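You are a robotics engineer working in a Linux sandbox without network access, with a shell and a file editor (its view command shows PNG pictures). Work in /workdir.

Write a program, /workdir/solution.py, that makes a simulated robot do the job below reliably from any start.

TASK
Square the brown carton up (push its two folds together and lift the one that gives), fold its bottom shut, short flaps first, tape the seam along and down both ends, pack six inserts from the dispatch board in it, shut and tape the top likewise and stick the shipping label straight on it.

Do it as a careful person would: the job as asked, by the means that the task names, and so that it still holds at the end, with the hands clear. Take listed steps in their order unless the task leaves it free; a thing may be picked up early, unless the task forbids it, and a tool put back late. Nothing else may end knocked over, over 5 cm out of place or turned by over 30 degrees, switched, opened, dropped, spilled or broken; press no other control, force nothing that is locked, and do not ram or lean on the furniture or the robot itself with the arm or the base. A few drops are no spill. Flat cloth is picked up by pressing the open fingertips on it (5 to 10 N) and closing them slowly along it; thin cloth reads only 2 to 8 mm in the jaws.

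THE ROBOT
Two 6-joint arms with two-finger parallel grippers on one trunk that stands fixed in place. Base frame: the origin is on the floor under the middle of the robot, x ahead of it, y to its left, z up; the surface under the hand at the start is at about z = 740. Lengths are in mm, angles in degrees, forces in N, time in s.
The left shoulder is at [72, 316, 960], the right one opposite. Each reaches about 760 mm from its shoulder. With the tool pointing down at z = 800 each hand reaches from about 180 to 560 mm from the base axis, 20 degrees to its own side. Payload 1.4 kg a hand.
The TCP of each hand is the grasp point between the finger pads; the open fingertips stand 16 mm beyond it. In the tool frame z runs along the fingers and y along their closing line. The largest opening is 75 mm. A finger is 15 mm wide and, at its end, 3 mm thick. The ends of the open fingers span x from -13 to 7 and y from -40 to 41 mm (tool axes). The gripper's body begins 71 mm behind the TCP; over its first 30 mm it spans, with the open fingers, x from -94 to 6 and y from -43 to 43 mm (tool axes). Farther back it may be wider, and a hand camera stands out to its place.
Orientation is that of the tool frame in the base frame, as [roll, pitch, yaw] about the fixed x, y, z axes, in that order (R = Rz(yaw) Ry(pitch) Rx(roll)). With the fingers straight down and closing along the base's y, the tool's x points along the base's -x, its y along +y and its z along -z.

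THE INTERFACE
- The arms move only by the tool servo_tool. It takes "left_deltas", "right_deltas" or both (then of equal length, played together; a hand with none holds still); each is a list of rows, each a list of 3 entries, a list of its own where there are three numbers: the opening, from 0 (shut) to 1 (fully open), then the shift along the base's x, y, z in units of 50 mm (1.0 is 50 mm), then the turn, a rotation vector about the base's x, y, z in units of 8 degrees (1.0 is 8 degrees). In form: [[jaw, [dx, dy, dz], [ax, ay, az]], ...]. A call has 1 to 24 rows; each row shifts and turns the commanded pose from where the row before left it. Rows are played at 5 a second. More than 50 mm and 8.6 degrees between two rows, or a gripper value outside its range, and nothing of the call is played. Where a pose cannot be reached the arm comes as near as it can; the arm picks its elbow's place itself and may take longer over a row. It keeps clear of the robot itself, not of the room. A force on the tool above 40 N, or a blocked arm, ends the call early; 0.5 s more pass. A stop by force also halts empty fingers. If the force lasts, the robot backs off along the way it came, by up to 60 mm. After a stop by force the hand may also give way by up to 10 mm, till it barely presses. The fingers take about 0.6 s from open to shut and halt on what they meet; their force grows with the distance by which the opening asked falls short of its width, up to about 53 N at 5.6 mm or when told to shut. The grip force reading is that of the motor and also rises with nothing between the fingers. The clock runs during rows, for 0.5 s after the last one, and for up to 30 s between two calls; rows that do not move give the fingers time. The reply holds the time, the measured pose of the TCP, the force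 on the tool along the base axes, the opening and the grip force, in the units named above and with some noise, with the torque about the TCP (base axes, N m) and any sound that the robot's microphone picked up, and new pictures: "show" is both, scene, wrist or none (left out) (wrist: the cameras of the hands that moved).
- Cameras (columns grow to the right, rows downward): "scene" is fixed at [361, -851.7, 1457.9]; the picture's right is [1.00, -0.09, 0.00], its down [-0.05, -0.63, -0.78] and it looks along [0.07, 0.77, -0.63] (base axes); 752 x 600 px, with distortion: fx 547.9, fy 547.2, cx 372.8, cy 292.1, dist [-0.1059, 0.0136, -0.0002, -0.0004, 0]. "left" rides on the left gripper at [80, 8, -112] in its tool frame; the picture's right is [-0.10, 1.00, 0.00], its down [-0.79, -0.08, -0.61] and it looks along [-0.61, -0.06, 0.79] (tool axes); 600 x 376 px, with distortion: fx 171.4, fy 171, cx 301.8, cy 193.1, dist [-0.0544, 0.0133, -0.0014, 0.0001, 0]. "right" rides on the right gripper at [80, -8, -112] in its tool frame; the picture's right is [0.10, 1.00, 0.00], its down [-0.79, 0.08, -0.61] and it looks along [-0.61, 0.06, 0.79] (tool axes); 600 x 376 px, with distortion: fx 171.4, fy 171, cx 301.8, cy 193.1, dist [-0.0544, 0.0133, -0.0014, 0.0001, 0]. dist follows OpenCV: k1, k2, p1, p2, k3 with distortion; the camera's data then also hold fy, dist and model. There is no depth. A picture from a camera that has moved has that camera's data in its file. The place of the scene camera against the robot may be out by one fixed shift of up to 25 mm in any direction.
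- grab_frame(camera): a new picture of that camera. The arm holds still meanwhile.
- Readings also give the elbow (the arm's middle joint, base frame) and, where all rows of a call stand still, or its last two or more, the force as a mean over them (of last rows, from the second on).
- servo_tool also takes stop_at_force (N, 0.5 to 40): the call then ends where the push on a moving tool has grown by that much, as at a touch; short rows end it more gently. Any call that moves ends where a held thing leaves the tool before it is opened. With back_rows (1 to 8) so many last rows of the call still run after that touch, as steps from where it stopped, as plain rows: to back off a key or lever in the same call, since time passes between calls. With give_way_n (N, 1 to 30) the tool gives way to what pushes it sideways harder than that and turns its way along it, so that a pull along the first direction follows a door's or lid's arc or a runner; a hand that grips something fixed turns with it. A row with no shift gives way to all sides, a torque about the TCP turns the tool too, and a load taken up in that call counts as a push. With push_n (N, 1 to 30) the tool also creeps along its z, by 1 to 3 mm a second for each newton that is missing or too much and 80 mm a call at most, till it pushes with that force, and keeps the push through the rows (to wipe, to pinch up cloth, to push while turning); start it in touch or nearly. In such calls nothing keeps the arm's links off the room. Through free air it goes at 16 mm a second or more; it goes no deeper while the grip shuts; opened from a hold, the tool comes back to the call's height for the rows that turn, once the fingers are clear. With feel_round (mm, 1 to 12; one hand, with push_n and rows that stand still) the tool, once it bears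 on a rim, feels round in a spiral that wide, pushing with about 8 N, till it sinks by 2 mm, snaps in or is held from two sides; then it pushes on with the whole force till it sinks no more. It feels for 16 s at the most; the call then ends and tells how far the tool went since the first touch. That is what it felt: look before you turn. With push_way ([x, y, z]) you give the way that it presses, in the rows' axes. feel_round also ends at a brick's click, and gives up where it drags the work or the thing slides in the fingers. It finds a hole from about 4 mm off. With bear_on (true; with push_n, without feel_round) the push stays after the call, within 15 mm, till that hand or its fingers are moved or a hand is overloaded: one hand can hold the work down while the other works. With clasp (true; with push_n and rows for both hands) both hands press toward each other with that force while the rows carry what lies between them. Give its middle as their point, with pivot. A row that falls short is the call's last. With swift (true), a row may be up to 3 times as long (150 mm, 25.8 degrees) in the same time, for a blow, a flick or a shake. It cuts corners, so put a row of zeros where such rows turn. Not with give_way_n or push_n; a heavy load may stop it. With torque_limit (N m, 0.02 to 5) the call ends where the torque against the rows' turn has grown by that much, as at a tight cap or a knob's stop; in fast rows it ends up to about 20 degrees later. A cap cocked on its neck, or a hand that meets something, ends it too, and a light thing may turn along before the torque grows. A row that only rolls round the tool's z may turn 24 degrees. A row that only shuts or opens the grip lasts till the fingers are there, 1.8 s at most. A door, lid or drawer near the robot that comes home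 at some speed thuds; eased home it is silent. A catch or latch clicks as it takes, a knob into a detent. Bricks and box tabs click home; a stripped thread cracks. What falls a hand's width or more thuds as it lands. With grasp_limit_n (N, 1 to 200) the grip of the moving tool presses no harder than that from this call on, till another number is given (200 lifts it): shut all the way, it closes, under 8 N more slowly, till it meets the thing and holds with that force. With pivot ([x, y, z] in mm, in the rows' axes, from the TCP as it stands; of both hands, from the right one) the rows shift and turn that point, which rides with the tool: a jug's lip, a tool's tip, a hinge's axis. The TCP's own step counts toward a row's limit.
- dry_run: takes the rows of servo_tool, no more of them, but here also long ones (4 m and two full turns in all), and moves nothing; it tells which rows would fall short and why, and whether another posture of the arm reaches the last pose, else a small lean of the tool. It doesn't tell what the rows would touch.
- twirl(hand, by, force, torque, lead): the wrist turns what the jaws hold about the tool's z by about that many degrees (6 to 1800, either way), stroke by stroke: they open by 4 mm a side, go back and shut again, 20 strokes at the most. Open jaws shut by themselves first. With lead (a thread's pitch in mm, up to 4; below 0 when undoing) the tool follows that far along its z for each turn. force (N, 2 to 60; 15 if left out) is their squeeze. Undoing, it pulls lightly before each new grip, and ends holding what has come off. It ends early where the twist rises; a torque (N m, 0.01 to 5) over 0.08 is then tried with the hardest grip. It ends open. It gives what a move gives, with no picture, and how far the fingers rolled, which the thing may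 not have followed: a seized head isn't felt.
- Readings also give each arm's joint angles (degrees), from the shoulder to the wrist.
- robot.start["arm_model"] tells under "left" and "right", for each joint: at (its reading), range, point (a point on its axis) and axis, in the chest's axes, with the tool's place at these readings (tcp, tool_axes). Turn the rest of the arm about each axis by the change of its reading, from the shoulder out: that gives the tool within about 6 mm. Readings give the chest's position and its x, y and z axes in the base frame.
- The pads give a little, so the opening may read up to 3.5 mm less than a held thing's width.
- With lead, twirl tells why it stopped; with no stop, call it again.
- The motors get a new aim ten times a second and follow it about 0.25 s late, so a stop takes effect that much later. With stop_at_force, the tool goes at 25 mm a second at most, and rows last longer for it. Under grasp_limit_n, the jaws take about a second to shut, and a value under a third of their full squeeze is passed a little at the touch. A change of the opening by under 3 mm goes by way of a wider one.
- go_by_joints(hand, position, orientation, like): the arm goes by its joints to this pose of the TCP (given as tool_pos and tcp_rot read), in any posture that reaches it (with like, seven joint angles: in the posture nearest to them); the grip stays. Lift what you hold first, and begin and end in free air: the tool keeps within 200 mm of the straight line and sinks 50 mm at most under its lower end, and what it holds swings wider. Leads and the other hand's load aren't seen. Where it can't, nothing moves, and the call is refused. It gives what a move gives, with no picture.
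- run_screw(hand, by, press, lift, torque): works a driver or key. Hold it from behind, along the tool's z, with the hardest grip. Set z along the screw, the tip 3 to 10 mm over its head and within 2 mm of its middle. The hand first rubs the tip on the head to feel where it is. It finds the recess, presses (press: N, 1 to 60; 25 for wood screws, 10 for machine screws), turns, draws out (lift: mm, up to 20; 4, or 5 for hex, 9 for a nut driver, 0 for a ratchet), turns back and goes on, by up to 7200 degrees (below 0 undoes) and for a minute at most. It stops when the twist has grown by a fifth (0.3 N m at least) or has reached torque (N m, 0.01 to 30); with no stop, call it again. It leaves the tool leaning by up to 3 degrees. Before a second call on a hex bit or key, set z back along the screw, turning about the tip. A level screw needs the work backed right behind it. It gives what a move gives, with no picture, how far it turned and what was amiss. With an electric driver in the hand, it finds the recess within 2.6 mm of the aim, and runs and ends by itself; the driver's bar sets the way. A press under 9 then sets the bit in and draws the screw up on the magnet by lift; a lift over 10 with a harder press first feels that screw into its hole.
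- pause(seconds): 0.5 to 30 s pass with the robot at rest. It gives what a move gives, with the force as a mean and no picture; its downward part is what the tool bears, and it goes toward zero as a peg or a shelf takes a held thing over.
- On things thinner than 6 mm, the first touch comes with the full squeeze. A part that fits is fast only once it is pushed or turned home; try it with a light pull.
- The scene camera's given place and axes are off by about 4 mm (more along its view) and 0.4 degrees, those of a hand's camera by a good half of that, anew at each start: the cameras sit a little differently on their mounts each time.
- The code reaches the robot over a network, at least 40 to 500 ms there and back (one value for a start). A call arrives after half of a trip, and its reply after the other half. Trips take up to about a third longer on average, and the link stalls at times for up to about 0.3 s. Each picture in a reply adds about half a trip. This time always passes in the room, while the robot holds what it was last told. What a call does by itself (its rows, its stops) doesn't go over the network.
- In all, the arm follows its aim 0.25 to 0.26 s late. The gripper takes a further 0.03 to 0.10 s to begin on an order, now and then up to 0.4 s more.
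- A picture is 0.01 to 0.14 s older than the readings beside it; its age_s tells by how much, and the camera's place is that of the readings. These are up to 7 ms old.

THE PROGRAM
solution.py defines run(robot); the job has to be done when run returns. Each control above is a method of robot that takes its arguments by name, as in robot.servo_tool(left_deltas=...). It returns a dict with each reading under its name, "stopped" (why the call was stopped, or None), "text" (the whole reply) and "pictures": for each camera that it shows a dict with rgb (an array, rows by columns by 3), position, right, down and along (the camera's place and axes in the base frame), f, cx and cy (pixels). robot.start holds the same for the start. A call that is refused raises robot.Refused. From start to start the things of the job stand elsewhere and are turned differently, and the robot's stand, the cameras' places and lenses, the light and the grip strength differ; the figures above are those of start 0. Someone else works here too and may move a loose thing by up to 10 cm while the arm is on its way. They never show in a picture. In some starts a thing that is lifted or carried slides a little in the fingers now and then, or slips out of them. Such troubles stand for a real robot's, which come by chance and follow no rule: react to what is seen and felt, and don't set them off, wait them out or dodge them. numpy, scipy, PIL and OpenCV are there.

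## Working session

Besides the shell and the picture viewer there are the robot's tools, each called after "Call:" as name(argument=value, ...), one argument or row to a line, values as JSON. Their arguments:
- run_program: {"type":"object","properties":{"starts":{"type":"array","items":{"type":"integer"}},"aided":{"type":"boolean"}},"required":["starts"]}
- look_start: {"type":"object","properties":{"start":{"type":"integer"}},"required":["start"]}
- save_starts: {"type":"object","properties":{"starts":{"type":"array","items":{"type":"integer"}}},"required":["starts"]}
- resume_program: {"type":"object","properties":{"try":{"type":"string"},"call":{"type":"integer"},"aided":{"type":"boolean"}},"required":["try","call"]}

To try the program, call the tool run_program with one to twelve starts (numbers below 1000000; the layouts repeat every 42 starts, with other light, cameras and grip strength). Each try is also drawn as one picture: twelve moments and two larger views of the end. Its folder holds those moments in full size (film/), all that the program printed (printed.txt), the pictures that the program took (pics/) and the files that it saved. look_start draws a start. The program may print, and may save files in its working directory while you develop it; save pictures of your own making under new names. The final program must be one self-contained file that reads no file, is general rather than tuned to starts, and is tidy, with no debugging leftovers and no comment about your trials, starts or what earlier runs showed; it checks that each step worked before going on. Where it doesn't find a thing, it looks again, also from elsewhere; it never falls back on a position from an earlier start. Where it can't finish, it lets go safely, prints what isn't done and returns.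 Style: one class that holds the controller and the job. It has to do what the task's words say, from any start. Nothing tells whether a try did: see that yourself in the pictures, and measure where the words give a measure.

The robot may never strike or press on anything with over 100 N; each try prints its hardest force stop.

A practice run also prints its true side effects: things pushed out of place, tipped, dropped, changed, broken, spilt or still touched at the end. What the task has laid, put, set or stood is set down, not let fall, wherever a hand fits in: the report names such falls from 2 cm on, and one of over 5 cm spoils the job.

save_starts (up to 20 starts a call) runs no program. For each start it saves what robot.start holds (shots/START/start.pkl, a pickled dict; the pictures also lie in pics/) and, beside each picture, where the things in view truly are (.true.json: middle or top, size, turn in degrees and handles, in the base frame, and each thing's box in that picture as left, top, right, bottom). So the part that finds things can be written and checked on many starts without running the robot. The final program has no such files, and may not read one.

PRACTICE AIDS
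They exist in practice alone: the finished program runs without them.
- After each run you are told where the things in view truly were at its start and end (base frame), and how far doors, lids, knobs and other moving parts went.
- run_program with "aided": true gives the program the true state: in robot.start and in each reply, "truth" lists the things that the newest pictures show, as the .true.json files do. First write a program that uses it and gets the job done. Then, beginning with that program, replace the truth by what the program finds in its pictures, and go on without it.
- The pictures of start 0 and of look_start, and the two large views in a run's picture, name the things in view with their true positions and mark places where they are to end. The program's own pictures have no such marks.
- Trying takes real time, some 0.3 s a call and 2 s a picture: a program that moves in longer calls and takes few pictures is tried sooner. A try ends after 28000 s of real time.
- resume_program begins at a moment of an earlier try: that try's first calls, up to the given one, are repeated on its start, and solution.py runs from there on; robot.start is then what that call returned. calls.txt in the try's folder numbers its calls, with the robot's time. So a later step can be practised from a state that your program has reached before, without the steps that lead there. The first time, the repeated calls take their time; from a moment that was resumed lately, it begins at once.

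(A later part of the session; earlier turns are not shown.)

```bash
cd /workdir; cat dev/src/30_cam.py dev/src/40_fit.py
```

```text
    # ---------------------------------------------------------------- cameras

    def picture(self, hand):
        """A picture, with what is needed to place its camera."""
        view = dict(self.call("grab_frame", camera=NAME[hand])["pictures"][NAME[hand]])
        camera = pose(place=view["position"]) @ aligned(view["along"], view["right"])
        joints = self.joints(hand, camera @ inverse(nominal_mount(hand)))
        view.update(hand=hand, joints=joints - self.offset[hand],
                    pose=forward(hand, joints) @ self.mount[hand])
        own = np.column_stack(self.balls(hand, joints, self.opening(hand) / 75, laden=False))
        other = np.column_stack(self.balls(-hand, self.joints(-hand), self.opening(-hand) / 75))
        slide = np.array([(-4, y, -66, 15) for y in np.linspace(-1, 1, 7) * (22 + 0.45 * self.opening(hand))])
        slide[:, :3] = put(forward(hand, joints), slide[:, :3])
        own = np.vstack([slide, own[np.linalg.norm(own[:, :3] - view["pose"][:3, 3], axis=1) > 72]])
        view["clear"] = self.unhidden(view, np.vstack([own + [0, 0, 0, 2], other + [0, 0, 0, 5]]))
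        return view

    @staticmethod
    def pixels(view, points):
        """Where points show in a picture; far outside it for those behind or beside the camera."""
        world = inverse(view["pose"]).astype(np.float32)
        x, y, depth = world[:3, :3] @ points.reshape(-1, 3).T.astype(np.float32) + world[:3, 3:]
        depth = np.maximum(depth, 1e-3)
        x, y = (x / depth).clip(-5, 5), (y / depth).clip(-5, 5)
        k1, k2, p1, p2, k3, fx, fy, cx, cy = map(float, [*view["dist"], *(view[k] for k in ("f", "fy", "cx", "cy"))])
        r2 = np.minimum(x * x + y * y, 6)
        gain = 1 + r2 * (k1 + r2 * (k2 + r2 * k3)) + 2 * (p1 * y + p2 * x)
        return np.stack([fx * (x * gain + p2 * r2) + cx, fy * (y * gain + p1 * r2) + cy],
                        -1).reshape(points.shape[:-1] + (2,))

    @staticmethod
    def sample(image, pixels):
        flat = pixels.reshape(-1, pixels.shape[-2], 2).astype(np.float32)
        out = cv2.remap(image, flat, None, cv2.INTER_LINEAR)
        return out.reshape(pixels.shape[:-1] + image.shape[2:])

    def unhidden(self, view, balls):
        """Mask of the picture that these balls leave free."""
        mask = np.ones(view["rgb"].shape[:2], np.uint8)
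        ring = stack(cos(np.arange(0, 360, 30)), sin(np.arange(0, 360, 30)), 0)
        for centre, radius in zip(balls[:, :3], balls[:, 3]):
            sight = centre - view["pose"][:3, 3]
            rim = centre + 1.1 * radius * rotate(aligned(sight, (0.3, 0.5, 0.8)), ring)
            rim = rim[unit(rim - view["pose"][:3, 3]) @ view["pose"][:3, 2] > 0.2]
            if len(rim) > 2:
                cv2.fillConvexPoly(mask, cv2.convexHull(self.pixels(view, rim).astype(np.int32)), 0)
        return mask

    @staticmethod
    def grid(height, pitch):
        """Points of a level map of the bench, ahead at the top and the left at the left."""
        return stack(np.arange(860, 140, -pitch)[:, None], np.arange(760, -760, -pitch), height)

    def from_above(self, view, points):
        """The picture laid onto a map's points, and how well it shows each."""
        pixels = self.pixels(view, points)
        sight = points - view["pose"][:3, 3]
        steep = -unit(sight)[..., 2]
        worth = self.sample(view["clear"], pixels) * (steep > 0.4) * steep ** 3
        return self.sample(view["rgb"], pixels), worth * 300 / max(sight[0, 0, 2] * -1, 200)

    def viewpoints(self, hand, target, distances, slopes, bearings=(0, 360), count=1500):
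        """Joint angles with a free arm and the target in the camera's open view."""
        slope, bearing, roll, distance, off = self.random.uniform(
            *np.transpose([slopes, bearings, (0, 360), distances, (8, 22)]), (count, 5)).T
        back = stack(cos(slope) * cos(bearing), cos(slope) * sin(bearing), sin(slope))
        tools = aligned(-back, stack(cos(roll), sin(roll), 0)) @ turn(Y, off)
        joints = solve(hand, placed(tools, self.mount[hand][:3, 3], target + distance[:, None] * back))
        joints = joints[self.slack(hand, joints) > 6]
        return joints[self.clearance(hand, joints) > 30]

    def park(self, hand):
        self.travel(hand, forward(hand, np.array([-35.0, -15, 115, 45, 90, 0])))

    # ---------------------------------------------------------------- calibration

    def tour(self):
        """Pictures of the bench from many postures of both arms."""
        self.things["unknown"] = [box(pose(), (180, -900, TABLE), (900, 900, 835)),
                                  box(pose(), (630, -900, TABLE), (900, 900, 1150))]
        views = []
        for hand in sorted(HANDS, key=lambda h: h * self.tool(h)[1, 3]):
            self.park(hand)
        for hand in HANDS:
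            chosen = [self.goal[hand]]
            for side, lowest in 3 * [(370, 55), (0, 65), (330, 45), (-230, 38)]:
                options = self.viewpoints(hand, np.array([460, side * hand, 760]), (250, 420),
                                          (lowest, 90), count=3000)
                options = options[self.slack(hand, options) > 10]
                novelty = np.linalg.norm((options[:, None] - chosen) * [1.3, 1, 1, 1.3, 1.2, 0.7], axis=-1)
                chosen.append(options[novelty.min(1).argmax()])
            for joints in sorted(chosen[1:], key=lambda q: q[5] + 0.4 * q[0]):
                self.travel(hand, forward(hand, joints), jaw=0)
                views.append(self.picture(hand))
            self.park(hand)
        return views

    def features(self, view):
        """Marks in a picture: their places on the map, looks, rays and whether they are print."""
        points = self.grid(775, 1.6)
        image, worth = self.from_above(view, points)
        grey = cv2.cvtColor(image, cv2.COLOR_RGB2GRAY)
        sift = cv2.SIFT_create(contrastThreshold=0.02, edgeThreshold=6)
        found = sift.detect(grey, cv2.erode((worth > 0).astype(np.uint8), np.ones((11, 11))))
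        marks = {(k.pt, k.size): cv2.KeyPoint(*k.pt, k.size, 0, octave=k.octave)
                 for k in found if k.size < 16}
        if len(marks) < 3:
            return None
        marks, looks = sift.compute(grey, list(marks.values()))
        at = np.array([k.pt for k in marks])
        places = points[0, 0] - 1.6 * stack(at[:, 1], at[:, 0], 0)
        pale = cv2.dilate(image.min(-1), np.ones((9, 9)))
        return (places, np.sqrt(looks / looks.sum(1, keepdims=True)),
                unit(put(inverse(view["pose"]), places)), self.sample(pale, at) > 0.7 * pale.max())

    def matches(self, views):
        """Marks seen in two pictures: the pictures' numbers, both rays, and whether they are print."""
        marks, out = [self.features(view) for view in views], []
        for (i, a), (j, b) in itertools.combinations(enumerate(marks), 2):
            if a and b:
                unlike = 1 - a[1] @ b[1].T
                unlike[np.linalg.norm(a[0][:, None] - b[0], axis=-1) > 90] = 2
                mate, (first, second) = unlike.argmin(1), np.partition(unlike, 1).T[:2]
                k = np.flatnonzero((unlike.argmin(0)[mate] == np.arange(len(mate)))
                                   & (first < 0.7 * second) & (first < 0.1))
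                k = self.random.permutation(k)[:60]
                out.append((np.full(len(k), i), np.full(len(k), j), a[2][k], b[2][mate[k]], a[3][k]))
        return [np.concatenate(part) for part in zip(*out)]

    def calibrate(self, views):
        """Finds the joints' zero errors and the cameras' mounts that make the pictures agree.

        Each picture may also turn a little by itself, for the play in the joints.
        """
        first, second, rays_a, rays_b, printed = self.matches(views)
        doubt = np.r_[np.tile([1.5, 0.5, 0.5, 3, 3, 3, 1.2, 1.2, 1.2, 0.2, 0.2, 0.2], 2),
                      np.full(3 * len(views), 0.2)]
        hands = np.array([view["hand"] for view in views])
        joints = np.array([view["joints"] for view in views])

        def unpack(values):
            values = values * doubt
            arms = {h: (v[:6], nominal_mount(h) @ shift(*v[6:9]) @ turn(v[9:]))
                    for h, v in zip(HANDS, values[:24].reshape(2, 12))}
            cameras = turn(values[24:].reshape(-1, 3))
            for hand, (offset, mount) in arms.items():
                own = hands == hand
                cameras[own] = forward(hand, joints[own] + offset) @ mount @ cameras[own]
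            return arms, cameras

        def misses(values):
            """By how many pixels two rays miss, the height where they meet, and pixels per mm of it."""
            cameras = unpack(values)[1]
            a, b = rotate(cameras[first], rays_a), rotate(cameras[second], rays_b)
            base, normal = cameras[second, :3, 3] - cameras[first, :3, 3], np.cross(a, b)
            spans = np.hypot(*(np.linalg.norm(np.cross(base, ray), axis=1) for ray in (a, b)))
            reach = dot(np.cross(base, b), normal) / dot(normal, normal)
            return (171 * dot(base, normal) / spans, cameras[first, 2, 3] + reach * a[:, 2],
                    0.2 * np.linalg.norm(normal, axis=1))

        values = np.zeros(len(doubt))
        for scale in (14, 10, 7, 5, 3.5, 2.5, 2, 1.5, 1.2, 1, 0.8, 0.7, 0.7):
            across, height, gain = misses(values)
            known = np.where(height > (INSERT_TOP + LABEL_TOP) / 2, LABEL_TOP, INSERT_TOP)
            flat = printed & (abs(height - known) < 5 * scale + 4) & (scale < 3)
            trials = [misses(values + 1e-3 * e) for e in np.eye(len(values))]
            miss = np.r_[across, (height - known) * gain]
            slopes = np.array([np.r_[t[0] - across, (t[1] - height) * gain] for t in trials]) / 1e-3
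            weight = np.r_[abs(height - 820) < 110 + 10 * scale, flat] / (1 + (miss / scale) ** 2) ** 2
            weight /= 3 * min(scale, 2) ** 2
            values -= np.linalg.solve(slopes * weight @ slopes.T + np.eye(len(values)),
                                      slopes @ (weight * miss) + values)
        pairs = (hands[first] + hands[second])[abs(across) < 1]
        if min((pairs == kind).sum() for kind in (-2, 0, 2)) < 40:
            raise RuntimeError("the pictures do not agree")
        arms, cameras = unpack(values)
        for hand, (offset, mount) in arms.items():
            self.goal[hand] = self.goal[hand] + offset - self.offset[hand]
            self.offset[hand], self.mount[hand] = offset, mount
        for view, camera in zip(views, cameras):
            view["pose"] = camera

    # ---------------------------------------------------------------- finding things

    def edges(self, view, blur):
        """The picture's edges as vectors of twice their direction, spread over so many pixels; and its mask."""
        if "edges" not in view:
            image = np.log(cv2.GaussianBlur(view["rgb"].astype(np.float32), (0, 0), 0.8) + 15)
            image = np.dstack([image.mean(-1), 1.5 * (image[..., 0] - image[..., 2])])
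            slope = (cv2.Scharr(image, -1, 1, 0) + 1j * cv2.Scharr(image, -1, 0, 1)) / 32
            doubled = (slope ** 2).sum(-1)
            power, across = abs(doubled), np.angle(doubled) / 2
            at, step = stack(*np.indices(power.shape)[::-1]), stack(np.cos(across), np.sin(across))
            ridge = power >= np.maximum(self.sample(power, at + step), self.sample(power, at - step))
            doubled *= -1.0 * ridge * view["clear"] / (power + 0.025 ** 2)
            view["edges"] = stack(doubled.real, doubled.imag).astype(np.float32)
        spread = cv2.GaussianBlur(view["edges"], (0, 0), blur) * (2.5 * blur)
        spread /= np.maximum(1, np.hypot(spread[..., :1], spread[..., 1:]))
        return np.dstack([spread, view["clear"]])

    def rate(self, shape, rows, views, maps, hiding, most=None):
        """For rows of values, the share of a shape's edges that the pictures show there.

        What the shape hides of itself is judged from the first row.
        """
        parts = shape(rows)
        first = [(frame[0], half) for frame, half in parts]
        wires = [outline(half) for _, half in parts]
        points = np.vstack([put(frame, wire[0]) for (frame, _), wire in zip(first, wires)])
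        owner = np.repeat(range(len(parts)), [wire.shape[1] for wire in wires])
        wires = np.concatenate(wires, 1).astype(np.float32)
        frames = np.stack([frame[:, :3] for frame, _ in parts], 1).astype(np.float32)
        scores, total = np.zeros(len(rows)), np.full(len(rows), 10.0)
        for view, edges in zip(views, maps):
            seen = np.flatnonzero(~hidden(points, view["pose"][:3, 3], [*first, *hiding]))
            seen = np.sort(self.random.permutation(seen)[:most])
            for chunk in np.array_split(np.arange(len(rows)), 1 + len(rows) // 500) if len(seen) else ():
                start, end = self.pixels(view, np.concatenate(
                    [wires[:, None, seen[owner[seen] == i]] @ np.swapaxes(frames[chunk, i, :, :3], 1, 2)
                     + frames[chunk, None, i, :, 3] for i in np.unique(owner[seen])], 2))
                (x, y), (a, b, clear) = np.moveaxis(end - start, -1, 0), np.moveaxis(self.sample(edges, start), -1, 0)
                scores[chunk] += ((a * (x * x - y * y) + b * 2 * x * y) / (x * x + y * y + 0.02)).clip(0).sum(1)
                total[chunk] += (0.2 + 0.8 * clear).sum(1)
        return scores / total

    def fit(self, shape, views, guess, spread, hiding=()):
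        """The values, within their spread from the guess, that lay a shape best onto the edges; and how well.

        Rival candidates are improved by random steps, in ever sharper pictures, while the worst drop out.
        """
        guess, spread = np.array(guess, float), np.array(spread, float)
        corners = np.stack([put(frame, sign * half) for sign in (1, -1) for frame, half
                            in shape(guess + np.eye(len(guess) + 1, len(guess), -1))], 1)
        grain = np.minimum(1.5 / np.linalg.norm(corners[1:] - corners[0], axis=-1).max(1).clip(0.01), spread) + 1e-9
        count = int(np.clip(2 * np.prod(np.maximum(spread / (4 * grain), 1)), 300, 30000))
        rows = np.vstack([guess, guess + spread * self.random.uniform(-1, 1, (count, len(guess)))])
        rivals = min(32, 4 + count // 300)
        for blur in (6, 4, 2.6, 1.7, 1.2):
            maps = [self.edges(view, blur) for view in views]
            for _ in range(3):
                scores = self.rate(shape, rows, views, maps, hiding, 70 if rivals > 8 else 200)
                rows = rows[np.argsort(0.006 * (((rows - guess) / (spread + 1e-9)) ** 2).sum(1) - scores)]
                elite = []
                while len(elite) < rivals and len(rows):
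                    near = (abs(rows - rows[0]) < 2 * blur * grain).all(1)
                    elite.append(np.resize(rows[near], (6, len(guess))))
                    rows = rows[~near]
                parents = np.repeat(np.vstack(elite), max(6, 36 // len(elite)), 0)
                noise = self.random.normal(0, 0.5 * blur * grain, parents.shape)
                noise *= self.random.random(noise.shape) < 3 / np.count_nonzero(spread)
                rows = np.vstack([*elite, parents + noise]).clip(guess - spread, guess + spread)
            rivals = rivals // 2 + 1 if blur > 2 else 1
        best = elite[0].mean(0)
        return best, self.rate(shape, best[None], views, maps, hiding)[0]

    def showing(self, views, place, radius, count):
        """The pictures that show the surroundings of a place best."""
        ring = stack(place[0] + radius * cos(np.arange(0, 360, 30)), place[1] + radius * sin(np.arange(0, 360, 30)), 770)

        def worth(view):
            sight = view["pose"][:3, 3] - ring
            return np.mean(self.sample(view["clear"], self.pixels(view, ring)) * sight[:, 2] / dot(sight, sight))

        return sorted(views, key=worth)[-count:]

    def shape(self, name):
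        return SHAPES.get(name, lambda values: carton_parts(values, self.posture))

    def note(self, name, values):
        """Takes these values as the thing's state."""
        self.known[name] = np.array(values, float)
        self.things[name] = self.shape(name)(self.known[name])
        if name == "label":
            self.things["feeder"] = [box(level(values), (-64, -40, TABLE), (64, 90, LABEL_TOP))]

    def survey(self, views):
        """Finds everything on the bench."""
        def find(name, guess, spread):
            guess, spread = np.array(guess, float), np.array(spread, float)
            rough = self.fit(self.shape(name), self.showing(views, guess, 1.2 * spread[:2].max(), 10), guess, spread)[0]
            spread[:3] = np.minimum(spread[:3], (10, 10, 3))
            values, found = self.fit(self.shape(name), self.showing(views, rough, 80, 8), rough, spread)
            print("   found", name, values[:4], round(found, 2))  # DEBUG
            if found < 0.3:
                raise RuntimeError(f"the {name} is not to be seen")
            self.note(name, values)
            return values

        find("table edge", (280, 0, 0), (140, 0, 10))
        find("leaflet", (720, 0, 0), (150, 200, 12))
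        find("carton", np.r_[450, -50, 90, 2.2, np.zeros(8)], np.r_[170, 170, 90, np.zeros(9)])
        board = find("taping board", (450, -420, -90), (170, 170, 25))
        find("gun", board + [0, 60, 90], (110, 110, 30))
        find("label", board + [45, -60, 0], (110, 110, 20))
        board = find("dispatch board", (450, 350, 0), (170, 200, 90))
        for name, place in zip(INSERTS, itertools.product((-41, 41), (-102, 0, 102), (0,))):
            find(name, np.r_[put(level(board), place)[:2], board[2]], (30, 40, 25))
        del self.things["unknown"]

    def face(self, hand, target, distance, anew=False):
        """Brings a hand's camera to a view of the target from its own side: the nearest, or any."""
        for slopes, bearings, spread in (((38, 62), (25, 85), 30), ((30, 90), (10, 120), 70)):
            options = self.viewpoints(hand, target, distance + np.array([-spread, spread]), slopes,
                                      sorted(180 - hand * np.array(bearings)), 2500)
            if len(options):
                away = np.linalg.norm(options - self.goal[hand], axis=1) * (not anew)
                self.travel(hand, forward(hand, options[away.argmin()]), jaw=0)
                return self.picture(hand)
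        raise RuntimeError(f"the {NAME[hand]} hand finds no place to look from")

    def others(self, name):
        return [part for other, parts in self.things.items() if other not in (name, "table") for part in parts]

    def glance(self, hand, name, spread):
        """Corrects what is known of a thing by one picture from where the hand is, if that shows it well enough."""
        values, found = self.fit(self.shape(name), [self.picture(hand)], self.known[name], spread, self.others(name))
        print("   glance", name, values, round(found, 2))  # DEBUG
        if found > 0.7 * SURE:
            self.note(name, values)

    def look(self, name, spread, hands=HANDS, views=()):
        """Finds a thing near where it is expected, else all round there and from other places."""
        guess, spread, views = self.known[name], np.array(spread, float), list(views)
        target, hiding = balance(self.things[name]), self.others(name)
        for attempt in range(3):
            if attempt or not views:
                views += [self.face(hand, target, 350 if name == "carton" else 260, attempt) for hand in hands]
            values, found = self.fit(self.shape(name), views, guess, spread, hiding)
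            print("   look", name, values, round(found, 2))  # DEBUG
            if found < SURE:
                wide = np.r_[120, 120, 35, np.minimum(spread[3:], 1)]
                rough = self.fit(self.shape(name), views, guess, wide, hiding)[0]
                values, found = max((values, found), self.fit(self.shape(name), views, rough, spread, hiding),
                                    key=lambda fit: fit[1])
                print("   look wide", name, values, round(found, 2))  # DEBUG
            if found > SURE * (0.9 - 0.1 * attempt):
                self.note(name, values)
                return values
        raise RuntimeError(f"the {name} is not to be seen")
```

```bash
cd /workdir; cat dev/src/58_pick.py dev/src/60_tape.py dev/src/70_pack.py dev/src/99_end.py
```

```text
    # ---------------------------------------------------------------- picking up and putting down

    def pick(self, hand, name, height, grasp, jaw, widths, retreat=(0, 0, 70)):
        """Takes a thing by a grasp in its own frame, after a last look from close by. Tells whether it has it."""
        before = self.known[name]
        above = eased(hand, level(before, height) @ shift(*retreat) @ grasp)
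        self.approach({hand: np.array([above, level(before, height) @ grasp])}, {hand: jaw})
        values = self.look(name, (15, 15, 6), (hand,), [self.picture(hand)])
        if np.linalg.norm(values[:2] - before[:2]) > 12 or not self.jaw[hand]:
            return False
        tool = level(values, height) @ grasp
        self.move({hand: [blend(above, tool, 0.5), tool]}, step=12)
        self.settle(hand, within=2)
        self.grip(hand, 0)
        if widths[0] < self.opening(hand) < widths[1]:
            del self.things[name]
            return True
        self.grip(hand, jaw)
        self.move({hand: above})
        return False

    def carry(self, hand, frame, weight, centre, balls, point):
        """Notes what the hand holds: its frame in the tool's, and its weight, balls and working point."""
        self.held[hand], self.point[hand] = frame, put(frame, point)
        self.load[hand] = weight, put(frame, centre), np.column_stack([put(frame, balls[:, :3]), balls[:, 3]])

    def release(self, hand, jaw):
        """Lets the held thing sink onto what is under it, and opens the hand."""
        self.load[hand], self.point[hand] = None, TIP
        self.move({hand: self.wanted(hand)})
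        self.grip(hand, jaw)

    @staticmethod
    def gun_grasp(tilt, about):
        return shift(-58, -18.5, -1) @ turn(Y, 180 - tilt) @ turn(Z, about)

    def take_gun(self, about, *places):
        """Grips the gun's handle so that it can be laid at these places: with about 180 the camera faces its roll."""
        for _ in range(4):
            frames = level(np.array([self.known["gun"], *places]), GUN_HEIGHT)
            grasp = self.gun_grasp(*self.choose("take the tape gun", lambda *o: self.rating(
                RIGHT, frames @ self.gun_grasp(*o), 0.7, 2, ("gun", "table", "taping board")),
                (10, 3, 17) if about else (20, 10, 30, 0), (about,)))
            if self.pick(RIGHT, "gun", GUN_HEIGHT, grasp, 0.7, (16, 26)):
                self.carry(RIGHT, inverse(grasp), GUN_WEIGHT, GUN_BALANCE, GUN_BALLS, ROLLER)
                if about:
                    self.check_gun((12, 8, 0))
                return self.move({RIGHT: [self.wanted(RIGHT), shift(z=100) @ self.wanted(RIGHT)]}, step=15)
        raise RuntimeError("the tape gun cannot be taken")

    def check_gun(self, spread=(14, 2, 20)):
        """Sees how far the gun has slid along the tool's x and z, and turned about its y."""
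        view = self.picture(RIGHT)
        grip = view["pose"] @ inverse(self.mount[RIGHT])

        def slid(values):
            return shift(values[..., 0], 0, values[..., 1]) @ turn(Y, values[..., 2]) @ self.held[RIGHT]

        def rings(values):
            return [(grip @ slid(values) @ shift(36, 8, 24), np.array([radius, radius, 0.1])) for radius in (55, 38)]

        values, found = self.fit(rings, [view], np.zeros(3), spread)
        print("   in hand", values, round(found, 2), put(slid(values), ROLLER) - self.point[RIGHT])  # DEBUG
        if found > 0.3:
            self.carry(RIGHT, slid(values), GUN_WEIGHT, GUN_BALANCE, GUN_BALLS, ROLLER)

    def lay_gun(self, place):
        tool = level(place, GUN_HEIGHT) @ inverse(self.held[RIGHT])
        self.approach({RIGHT: np.array([shift(z=75) @ tool, tool])})
        if self.point[RIGHT][0] > 0:
            self.check_gun()
            tool = level(place, GUN_HEIGHT) @ inverse(self.held[RIGHT])
        self.move({RIGHT: [shift(z=25) @ tool, shift(z=7) @ tool]}, step=8)
        self.release(RIGHT, 0.7)
        self.move({RIGHT: shift(z=75) @ tool})
        self.note("gun", place)

    def gun_rest(self):
        """Where the gun can lie across its board, clear of the label, for the hand to take it from either side."""
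        def frame(x, yaw):
            return level(self.known["taping board"], GUN_HEIGHT) @ shift(x, -88) @ turn(Z, yaw) @ shift(-36, -8)

        rest = frame(*self.best(lambda *o: np.min([
            self.rating(RIGHT, frame(*o) @ self.gun_grasp(*grasp), 0.7, 2, ("gun", "table", "taping board", "carton"))
            for grasp in ((20, 0), (10, 180))], 0), (28, 8), (0, -15, 15, -30))[1])
        return np.r_[rest[:2, 3], heading(rest[:3, 0])]

    def shift_gun(self, place):
        """Lays the gun at this place, unless it is there."""
        for _ in range(4):
            if (abs(wrap(self.known["gun"] - place)) < (20, 20, 12)).all():
                return
            self.take_gun(0, place)
            self.lay_gun(place)
            self.look("gun", (25, 25, 10), (RIGHT,))
        raise RuntimeError("the tape gun does not come to its place")

    # ---------------------------------------------------------------- taping

    @staticmethod
    def gun_on(carton, along, up, slope, across=0):
        """Poses of the gun with its roller at these places of the carton and its handle rising by slope."""
        gun = carton @ aligned(Y, stack(-cos(slope), 0, -sin(slope)))
        return placed(gun, ROLLER, put(carton, stack(along, across, up)))

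    def rolling(self, *arguments):
        return self.gun_on(*arguments) @ inverse(self.held[RIGHT])

    def taping_place(self):
        """Where the carton should stand for the gun to go round it, with some room for error."""
        along, up, slope = np.transpose([(-160, 75, 85), (-155, 10, 92), (-150, 55, 90), (-50, 110, 66), (115, 75, 45),
                                         (150, 10, 40), (160, 110, 50)])

        def rating(x, y, yaw):
            place = np.c_[x, y, yaw]
            guns = self.gun_on(carton_frame(stack(x + 15 * np.sign(-along), y, yaw, 90), self.posture), along, up, slope)
            balls = put(guns[..., None, :, :], GUN_BALLS[:, :3])
            room = np.min([box_distance(balls, part) - GUN_BALLS[:, 3] for name in ("robot", "leaflet")
                           for part in self.things[name]], (0, 2, 3))
            return np.min([self.rating(RIGHT, guns @ self.gun_grasp(10, 180), 0.3, ignore=("carton", "gun")), room / 15,
                           self.gap(place, 250, 180) / 20, self.on_table(place) / 20 - 5], 0)

        return self.choose("tape the carton", rating, (430, 415, 445, 400, 460, 475), (-30, 0, -60, 30, -90),
                           (155, 145, 165, 135))

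    def hold_flap(self):
        """The left hand folds the left long flap down and bears on it, which also keeps the carton in place."""
        for _ in range(3):
            values = np.tile(self.known["carton"], (4, 1))
            values[:, 6] = np.interp(range(4), (1, 3), (min(values[0, 6], 90), 90))
            carton, flap = carton_frame(values[0], self.posture), carton_parts(values, self.posture)[6][0]
            gun = solve(RIGHT, self.rolling(carton, np.linspace(-110, 110, 9), ON_TOP, np.linspace(76, 46, 9)))

            def way(along, slope, about):
                tool = carton @ turn(Z, about) @ aligned(stack(0, cos(slope), -sin(slope)), Z)
                return placed(tool, HEEL, put(flap, stack(-along, 2, -7)) + np.outer((45, 0, 0, 0), Z))

            poses = way(*self.choose("hold the flap", lambda *o: np.minimum(
                self.rating(LEFT, way(*o), 0, ignore=("carton",)),
                self.apart(RIGHT, gun, solve(LEFT, way(*o))[:, 3:]).min(-1) / 11),
                (10, 35, -15, 60), (46, 42, 50, 38), (0, -12, 12, -25, 25)))
            self.approach({LEFT: poses})
            self.look("carton", (12, 12, 4, 3, 12, 3, 12, 3, 0, 0, 0, 0), (LEFT,), [self.picture(LEFT)])
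            if np.linalg.norm(self.known["carton"][:2] - values[0, :2]) < 8 and np.allclose(self.wanted(LEFT), poses[0], atol=1):
                self.move({LEFT: poses[1:]}, {LEFT: np.outer((0, -7, -13), Z)}, step=8)
                return self.expect(flaps=np.maximum(self.known["carton"][4:8], (0, 88, 90, 88)))
        raise RuntimeError("the carton is not where the hand would hold it")

    def roll(self, carton, press, *places):
        """Rolls the roller along these places, pressing with this force in the carton's axes. Counts the tape's rips."""
        poses, rips = self.rolling(carton, *places), self.rips
        self.move({RIGHT: poses[0]}, step=8, rest=False)
        self.track({RIGHT: poses}, {RIGHT: np.broadcast_to(carton, poses.shape)}, press, 7, free=press == 0)
        self.move({RIGHT: poses[-1]}, rest=False)
        return self.rips - rips

    def hover(self, carton, *places):
        """Leads the roller through the air."""
        self.move({RIGHT: eased(RIGHT, self.rolling(carton, *np.array(places, float).T), self.point[RIGHT])}, step=15)
        self.settle(RIGHT, within=3.5)
        self.check_gun()

    def tack(self, carton, harder):
        """Folds the right long flap down with the roller and fixes both flaps with a short piece of tape."""
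        angles = np.linspace(min(self.known["carton"][4], 70), 90, 4)
        across, up = 85 - 77 * sin(angles) + 14 * cos(angles), 51 + 77 * cos(angles) + 14 * sin(angles)
        self.travel(RIGHT, self.rolling(carton, -55, up[0] + 25, 66, across[0] + 10))
        self.hover(carton, (-50, up[0] + 8, 70, across[0]))
        self.move({RIGHT: self.rolling(carton, -50, up, 70, across)}, {RIGHT: np.outer((0, -1, -3, -5), Z)},
                  step=8, rest=False)
        self.roll(carton, -(10 + harder) * Z, np.linspace(-50, 30, 5), ON_TOP, 70, np.array([6, 3, 2, 2, 2]))
        self.hover(carton, (40, ON_TOP + 25, 70), (-100, ON_TOP + 25, 75), (-160, ON_TOP + 10, 85))

    def strip(self, carton, harder, wanted):
        """Lays the wanted parts of a strip up the far wall, along the seam and down the near wall."""
        rips = np.zeros(3)
        self.travel(RIGHT, eased(RIGHT, self.rolling(carton, -160, ON_TOP + 10, 85), self.point[RIGHT]))
        if wanted[0]:
            self.hover(carton, (-155, 10, 92), (-ON_WALL - 10, 10, 92))
            rips[0] = self.roll(carton, (6 + harder) * X, -ON_WALL, np.array([10, 10, 21, 32]), 92)
        self.hover(carton, (-ON_WALL - 10, 55, 90), (-130, ON_TOP + 12, 82), (-110, ON_TOP + 8, 76))
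        if wanted[1]:
            along = np.r_[-110, np.linspace(-110, 110, 9)]
            rips[1] = self.roll(carton, -(9 + harder) * Z, along, ON_TOP, 61 - along * 15 / 110)
        self.hover(carton, (115, ON_TOP + 10, 45), (ON_WALL + 10, ON_TOP, 42), (ON_WALL + 10, 34, 40))
        if wanted[2]:
            rips[2] = self.roll(carton, -(6 + harder) * X, ON_WALL, np.array([34, 34, 22, 10]), 40)
        self.hover(carton, (ON_WALL + 15, 20, 42), (ON_WALL + 30, 110, 50))
        return rips

    def taped(self, carton):
        """For places along the seam, whether the holding hand's camera sees tape there.

        The tape is redder than the card. Where glare pales it, it still hides the seam's dark line.
        """
        view = self.picture(LEFT)
        points = put(carton, stack(np.arange(-108, 109, 8)[:, None], np.r_[-12:13, 45:61], 53))
        colours = np.log(self.sample(view["rgb"], self.pixels(view, points)) + 8.0)
        redness, seam = colours[..., 0] - colours[..., 1], colours[:, :25, 0]
        red = np.median(redness[:, :25], 1) > np.median(redness[:, 25:]) + 0.045
        print("   red", "".join("#" if r else "." for r in red), (10 * np.ptp(seam, axis=1)).round().astype(int))  # DEBUG
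        return red | (red.mean() > 0.5) & (np.ptp(seam, axis=1) < 0.2)

    def tape(self):
        """Tacks the long flaps down and tapes the seam and both ends, going over what is missing again."""
        self.shift_gun(self.gun_rest())
        self.take_gun(180)
        self.hold_flap()
        rips = np.zeros(3)
        for attempt, aside in enumerate((0, 0, -9, 9, 0)):
            self.glance(LEFT, "carton", (8, 8, 3, 2, 0 if rips.any() else 25, 0, 0, 0, 0, 0, 0, 0))
            carton = carton_frame(self.known["carton"], self.posture)
            if self.taped(carton).sum() < 3:
                self.tack(carton @ shift(0, aside), min(attempt, 2))
            seam = self.taped(carton)
            if seam.sum() < 3:
                continue
            self.expect(flaps=np.full(4, 90))
            wanted = [rips[0] < 2, not seam.all(), rips[2] < 2]
            rips += self.strip(carton @ shift(0, aside), min(attempt, 2), wanted)
            print("   rips", rips)  # DEBUG
            if min(rips[::2]) >= 2 - (attempt > 1) and self.taped(carton).all():
                break
        else:
            raise RuntimeError("the tape does not stick all along the seam")
        self.move({LEFT: [self.wanted(LEFT), shift(z=50) @ self.wanted(LEFT)]})
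        self.park(LEFT)
        self.lay_gun(self.gun_rest())

    # ---------------------------------------------------------------- turning over and packing

    def turn_over(self):
        """Two quarter turns bring the carton from its open flaps onto its taped bottom."""
        self.look_at_carton()
        self.tumble("on end", self.free_place(430, -20, 180), np.r_[np.zeros(4), np.full(4, 90)])
        self.look_at_carton(flaps=np.full(4, 8))
        self.tumble("upright", self.free_place(400, 10, 180), self.known["carton"][4:])
        self.look_at_carton(flaps=np.full(4, 8))

    @staticmethod
    def insert_grasp(end, lean, offset):
        return turn(Z, 90 + end) @ shift(offset, 0, 26) @ turn(Y, 180 - lean)

    def lowering(self, along, across, end, lean, offset, roll):
        """Poses of the hand that lead an insert down between the standing flaps to a place on the floor."""
        height = np.array([200, 160, 125, 90, 55, 22, 5])
        place = shift(along - 12 * np.sign(along) * (height > 20), across * np.where(height > 80, 0.6, 1), height - 46)
        return eased(LEFT, carton_frame(self.known["carton"], self.posture) @ place @ turn(X, roll * np.sign(across))
                     @ turn(Z, 90 - end) @ self.insert_grasp(end, lean, offset))

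    def pack_one(self, along, across, waiting):
        """Moves the handiest of the waiting inserts to this place on the carton's floor. Tells which, if any."""
        def rating(name):
            def rate(end, lean, offset, roll):
                taking = shift(z=np.array([40, 0])) @ level(self.known[name], BOARD_TOP) @ self.insert_grasp(end, lean, offset)
                return np.minimum(self.rating(LEFT, self.lowering(along, across, end, lean, offset, roll), 0.64, 2, ("table",)),
                                  self.rating(LEFT, taking, 0.9, 2, (name, "table", "dispatch board")) + 0.1)
            return self.best(rate, (0, 180), *(((30, 37, 23), (0, -12)) if along else ((8, 0, 16), (12, 22, 0))), (6, 0))

        found = {name: rating(name) for name in waiting}
        name = max(waiting, key=lambda name: found[name][0])
        worth, option = found[name]
        print("   choose pack", along, across, name, option, round(worth, 2))  # DEBUG
        if worth < -0.3:
            raise RuntimeError("there is no reach or room to pack an insert")
        grasp = self.insert_grasp(*option[:3])
        if not self.pick(LEFT, name, BOARD_TOP, grasp, 0.92, (42, 52)):
            return None
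        self.carry(LEFT, inverse(grasp), INSERT_WEIGHT, 17 * Z, INSERT_BALLS, np.zeros(3))
        self.move({LEFT: eased(LEFT, shift(z=70) @ self.wanted(LEFT))}, step=18)
        self.approach({LEFT: self.lowering(along, across, *option)})
        self.glance(LEFT, "carton", (12, 12, 4, 2, 6, 6, 6, 6, 0, 0, 0, 0))
        for nudge in (0, 7, -7, 13, -13):
            poses = self.lowering(along + nudge, across, *option)
            self.move({LEFT: poses[4 * bool(nudge):5]}, step=16)
            self.settle(LEFT, within=2)
            self.move({LEFT: poses[5]}, step=8)
            if self.error(LEFT)[2] > -7:
                break
        self.move({LEFT: poses[6]}, step=8)
        self.release(LEFT, 0.78)
        self.move({LEFT: poses[::-1]}, step=20)
        return name

    def pack(self):
        """Fills the end that is farther from the left hand, turns the carton, and fills the other end and the middle."""
        waiting = list(INSERTS)
        for number, (along, across) in enumerate(itertools.product((-80, -80, 0), (-32, 30))):
            if number == 2:
                self.drag(self.free_place(405, -5, 270))
                self.look_at_carton(flaps=np.full(4, 8))
            for _ in range(4):
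                name = self.pack_one(along, across, waiting)
                if name:
                    waiting.remove(name)
                    break


def run(robot):
    CartonJob(robot).run()
```

```bash
cd /workdir; cat solution.py; cat dev/dv.py; cat dev/lg dev/fake dev/build dev/all.py; ls runs | tail -8
```

```text
import sys; sys.path.insert(0,'/workdir/dev')
from dv import *
@guarded
def run(c):
    c.load_('051_start21','packed'); c.n=687; c.recover(); c.note('carton',[412,-40.9,108.7,91.3,1.7,75.2,-0.7,79.5,90,90,90,90])
    c.bring(c.free_place(418,-45,120),16); c.save("before"); c.verbose=c.watch=True; c.fold_over_short_flaps(); c.verbose=c.watch=False
    c.look_at_carton(flaps=(45,14,45,14))
    if c.known['carton'][4]<30: return
    c.fold_shut(); c.scene('d'); c.save('folded')
    c.tape(); c.scene('e'); c.save('top')
"""development wrapper: logging, checkpoints, truth"""
import os; os.environ["OMP_NUM_THREADS"]=os.environ["OPENBLAS_NUM_THREADS"]="1"
import re,sys,time,pickle,builtins,traceback
import job
from job import *
np.set_printoptions(precision=1,suppress=True,linewidth=170)
_f=None
def print(*a):
    global _f
    if _f is None: _f=open('log.txt','a') if '/runs/' in os.getcwd() else sys.stdout
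    builtins.print(*a,file=_f,flush=True)
job.print=print
def slim(v): return {k:x for k,x in v.items() if k!='edges'}
class Fake:
    Refused=KeyError
    def __init__(s,n=0): s.start=pickle.load(open(f'/workdir/shots/{n}/start.pkl','rb')); s.job=None; s.rows=0; s.layout=pickle.load(open('/workdir/dev/layouts.pk','rb'))[n]
    def __getattr__(s,name):
        def f(**k):
            r=dict(s.start); j=s.job
            if name=='grab_frame': return {k:r[k] for k in('pictures','text','stopped')}
            s.rows+=max([len(v) for n,v in k.items() if n.endswith('deltas')]+[0]); r['t']=s.rows/5
            for h in HANDS:
                M=forward(h,j.goal[h]-j.offset[h]); r[NAME[h]+'_tool_pos']=M[:3,3]; r[NAME[h]+'_tcp_rot']=Rotation.from_matrix(M[:3,:3]).as_euler('xyz',degrees=True); r[NAME[h]+'_opening']=75*j.jaw[h]
            return r
        return f
class Dev(CartonJob):
    def __init__(s,robot):
        s.n=0; s.truth={}; s.t0=time.time(); s.fake=isinstance(robot,Fake); s.fresh=set(); s.inserts_true=[]; s.gauge=np.eye(4); s.verbose=s.watch=False
        if s.fake: robot.job=s
        super().__init__(robot); s.heed(robot.start)
    def joints(s,h,read=None):
        return s.goal[h] if s.fake and h in s.goal else super().joints(h,read)
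    def pick(s,hand,name,height,grasp,jaw,widths,*a,**k):
        s.width={hand:np.mean(widths)}; return super().pick(hand,name,height,grasp,jaw,widths,*a,**k)
    def opening(s,h):
        o=super().opening(h)
        return max(o,getattr(s,'width',{}).get(h,0)) if s.fake else o
    def taped(s,C):
        r=super().taped(C) if not s.fake else np.full(28,s.fake_tape>0)
        return r
    def roll(s,*a):
        r=super().roll(*a)
        if s.fake: s.fake_tape=1; return 3
        return r
    def tape(s): s.fake_tape=0; super().tape()
    def heed(s,r):
        if r.get('truth'):
            s.fresh={t['name'] for t in r['truth']}
            for t in r['truth']:
                if t['name']!='insert': s.truth[t['name']]=t
            s.inserts_true=[t for t in r['truth'] if t['name']=='insert']
    def call(s,name,**k):
        r=super().call(name,**k); s.n+=1; s.heed(r)
        x=[l for l in r['text'].split('\n') if l and not l.startswith(('t:','left_','right_','chest','left joints','right joints','truth'))]
        if x and not s.fake and name!='grab_frame': print(f'  [{s.n}] !',str(x)[:300])
        return r
    def picture(s,h):
        v=super().picture(h); v['truth']=s.reading.get('truth'); v['n']=s.n; return v
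    def tour(s):
        if not s.fake: return super().tour()
        for h in HANDS: s.goal[h]=np.array([-35.0,-15,115,45,90,0]); s.command[h]=forward(h,s.goal[h])
        s.call('pause')
    def calibrate(s,V):
        if not s.fake: super().calibrate(V); print('offsets',s.offset)
    def survey(s,V):
        if s.fake:
            o=s.robot.layout
            for k in('leaflet','taping board','gun','label','dispatch board'): s.note(k,o[k])
            s.note('table edge',o['table']); s.note('carton',np.r_[o['carton'],2.2,np.zeros(8)])
            for k,v in zip(INSERTS,o['inserts']): s.note(k,v)
            return
        super().survey(V)
        T={}; I={}
        for v in V:
            for t in v['truth'] or []:
                T[t['name']]=t
        ks=[(a,b) for a,b in(('dispatch board','dispatch board'),('taping board','taping board'),('shipping label','label'),('blue tape gun','gun')) if a in T]
        if len(ks)>2:
            A=np.array([T[a]['centre'][:2] for a,b in ks]); B=np.array([s.known[b][:2] for a,b in ks]); a,b=A-A.mean(0),B-B.mean(0)
            s.gauge=placed(turn(Z,np.degrees(np.arctan2((a[:,0]*b[:,1]-a[:,1]*b[:,0]).sum(),(a*b).sum()))),np.r_[A.mean(0),0],np.r_[B.mean(0),0])
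            print('gauge',s.gauge[:2,3],round(heading(s.gauge[:3,0]),2),'residual',(B-put(s.gauge,np.c_[A,0*A[:,0]])[:,:2]).ravel())
    def fit(s,shape,views,guess,spread,hiding=()):
        if s.fake: return np.array(guess,float),0.6
        s.last_fit=(views,guess,spread); return super().fit(shape,views,guess,spread,hiding)
    def look(s,name,spread,*a,**k):
        g=s.known[name].copy()
        try: return super().look(name,spread,*a,**k)
        finally:
            if not s.fake:
                if name=='carton': s.angles()
                pickle.dump(dict(name=name,guess=g,spread=spread,posture=s.posture,views=[slim(v) for v in s.last_fit[0]],got=s.known[name],gauge=s.gauge,things=s.things),open(f'look{s.n:04}.pk','wb')); s.last_fit=None
    def move(s,poses,*a,**k):
        super().move(poses,*a,**k)
        if s.verbose: s.log(sys._getframe(1).f_code.co_name+':'+str(sys._getframe(1).f_lineno),list(poses))
        if s.watch and not s.fake: s.scene(f'w{s.n:04}')
    def true_roller(s):
        g=s.truth.get('blue tape gun')
        if not s.load[RIGHT] or not g or 'blue tape gun' not in s.fresh or s.load[RIGHT][0]<1: return ''
        k=s.known['carton']; t=s.true_carton(); C=carton_frame(k,s.posture); read=put(inverse(C),put(s.tool(RIGHT),s.point[RIGHT])); want=put(inverse(C),put(s.wanted(RIGHT),s.point[RIGHT]))
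        if t is not None: C=carton_frame(np.r_[t[:2],k[2]+wrap(t[3]-k[2],180),90],s.posture)
        C=inverse(C)@s.gauge; c=put(C,g['centre']); v=put(C,g['handles'][0])-c; a=np.arctan2(v[2],v[0])+np.arctan2(18.5,93)
        p=c+[-141*np.cos(a)+50*np.sin(a),-141*v[1]/93,-141*np.sin(a)-50*np.cos(a)]
        return f'want{want.round()} read{read.round()} true{p.round()} a{np.degrees(a):.0f} F{(s.force[RIGHT]@carton_frame(k,s.posture)[:3,:3]).round()} o{s.opening(RIGHT):.0f}'
    def save(s,name):
        if s.fake: return
        s.last_fit=None
        if 'views' in s.__dict__: s.views=[slim(v) for v in s.views]
        pickle.dump({k:v for k,v in s.__dict__.items() if k not in('robot',) and not callable(v)},open(name+'.pkl','wb')); print('== checkpoint',name,'call',s.n,'t',s.reading['t'],'real',round(time.time()-s.t0))
    def load_(s,run,name):
        d=pickle.load(open(f'/workdir/runs/{run}/{name}.pkl','rb'))
        for k in('t0','reading','fake','verbose','watch'): d.pop(k,0)
        s.__dict__.update(d)
    def log(s,tag,hs=HANDS):
        o=f'[{s.n}] {tag} t={s.reading["t"]:.0f}'
        for h in hs: o+=f' | {NAME[h][0]} p{put(s.tool(h),s.point[h])} e{s.error(h)} F{s.force[h]} o{s.opening(h):.0f}'+(f' q{s.goal[h].round()}' if s.fake else '')
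        print(o)
    def scene(s,name=None):
        if s.fake: return
        from PIL import Image
        r=s.call('grab_frame',camera='scene')
        if name: Image.fromarray(r['pictures']['scene']['rgb']).save(name+'_scene.png')
        s.angles()
    def shot(s,name,*hs):
        from PIL import Image
        V=[s.picture(h) for h in hs]
        if s.fake: return V
        for h,v in zip(hs,V): Image.fromarray(v['rgb']).save(f'{name}_{NAME[h]}.png')
        pickle.dump(V,open(name+'.pk','wb')); return V
    def true_carton(s):
        t={k[13:]:v for k,v in s.truth.items() if k in s.fresh and k.startswith('brown carton')}
        for a,b in(('left wall','right wall'),('','back wall')):
            if a in t and b in t:
                l,r=put(s.gauge,np.array([t[a]['centre'],t[b]['centre']],float)); break
        else: return None
        ax=rotate(s.gauge,np.array(t[b]['axis']))
        return np.r_[(l+r)/2,heading(l-r)+(0 if a else -90) if abs(l-r)[2]<60 else heading(ax)-90]
    def angles(s):
        o=' '.join(f"{k[13:].replace(' bottom flap','B').replace(' top flap','T').replace(' wall','W').replace('front','f').replace('back','b').replace('left','l').replace('right','r')}={v['now']:.0f}" for k,v in sorted(s.truth.items()) if 'now' in v and k in s.fresh and abs(v['now'])>1.5)
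        c=s.truth.get('brown carton')
        if s.true_roller(): return print(f'[{s.n}]',s.true_roller(),s.true_carton(),' '.join(x for x in o.split() if x[:2] in('fT','bT','fB','bB') and float(x.split('=')[1])>20))
        print('      true',s.true_carton(),o,'tilt',c and 'brown carton' in s.fresh and c['tilt'])
def guarded(f):
    def run(robot):
        c=Dev(robot)
        try: f(c)
        except Exception:
            print(traceback.format_exc()[-700:]); c.log('died'); c.scene('died'); c.save('died')
    return run
cd /workdir/runs; n=$(ls -d */ | tail -1 | cut -c1-3); for d in ${2:-$n}_start${3:-*}; do echo "# $d"; tail -3 $d/printed.txt | cut -c1-200; sed 's/  */ /g; s/\[ /[/g; s/ \]/]/g; s/\. / /g; s/\.\]/]/g; s/ F\[[^]]*\]//g' $d/log.txt | grep -Ev '^ *(File|self\.|~|\^|super|raise|return)' | awk -v J=${J:-1} '{ if (J && $1=="true") printf " =%s", substr($0,6); else printf "\n%s", $0 }' | grep -E "${G:-.}" | cut -c1-${1:-200}; done
cd /workdir; bash dev/build; timeout 300 python3 -c "
import solution as S
S.run(S.Fake(${1:-0}))"
cat /workdir/dev/src/*.py > /workdir/dev/job.py
"""runs solution.py's steps on the fake robot in all layouts; prints the worst ratings"""
import os; os.environ["OMP_NUM_THREADS"]=os.environ["OPENBLAS_NUM_THREADS"]="1"
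import sys,io; sys.path.insert(0,'/workdir'); sys.path.insert(0,'/workdir/dev')
import dv; from dv import *
from multiprocessing import Pool
steps=sys.argv[1]; thr=float(sys.argv[2]); ns=list(map(int,sys.argv[3:])) or range(42)
def one(n):
    dv._f=io.StringIO(); c=Dev(Fake(n)); c.tour(); c.survey(None); err=''
    try: exec(steps,globals(),{'c':c})
    except Exception as e: err=' !! '+str(e)+' @'+'>'.join(f'{f.name}:{f.lineno}' for f in traceback.extract_tb(e.__traceback__)[2:5])
    L=[re.sub(' +',' ',l.replace('choose','')) for l in dv._f.getvalue().split('\n') if l.startswith('   choose') and float(l.split()[-1])<thr or os.environ.get('SHOW','@') in l]
    return f'{n}: '+'; '.join(dict.fromkeys(L))+err if L or err else ''
seen={}
with Pool(2) as p:
    for r in p.imap(one,ns):
        k=r.split(":",1)[-1]; seen[k]=seen.get(k,0)+1
        if r and seen[k]<3: builtins.print(r,flush=True)
builtins.print({k[:40]:v for k,v in seen.items() if v>2})
049_start21
050_start21
051_start21
052_start21
053_start21
054_start21
055_start21
056_start21
```

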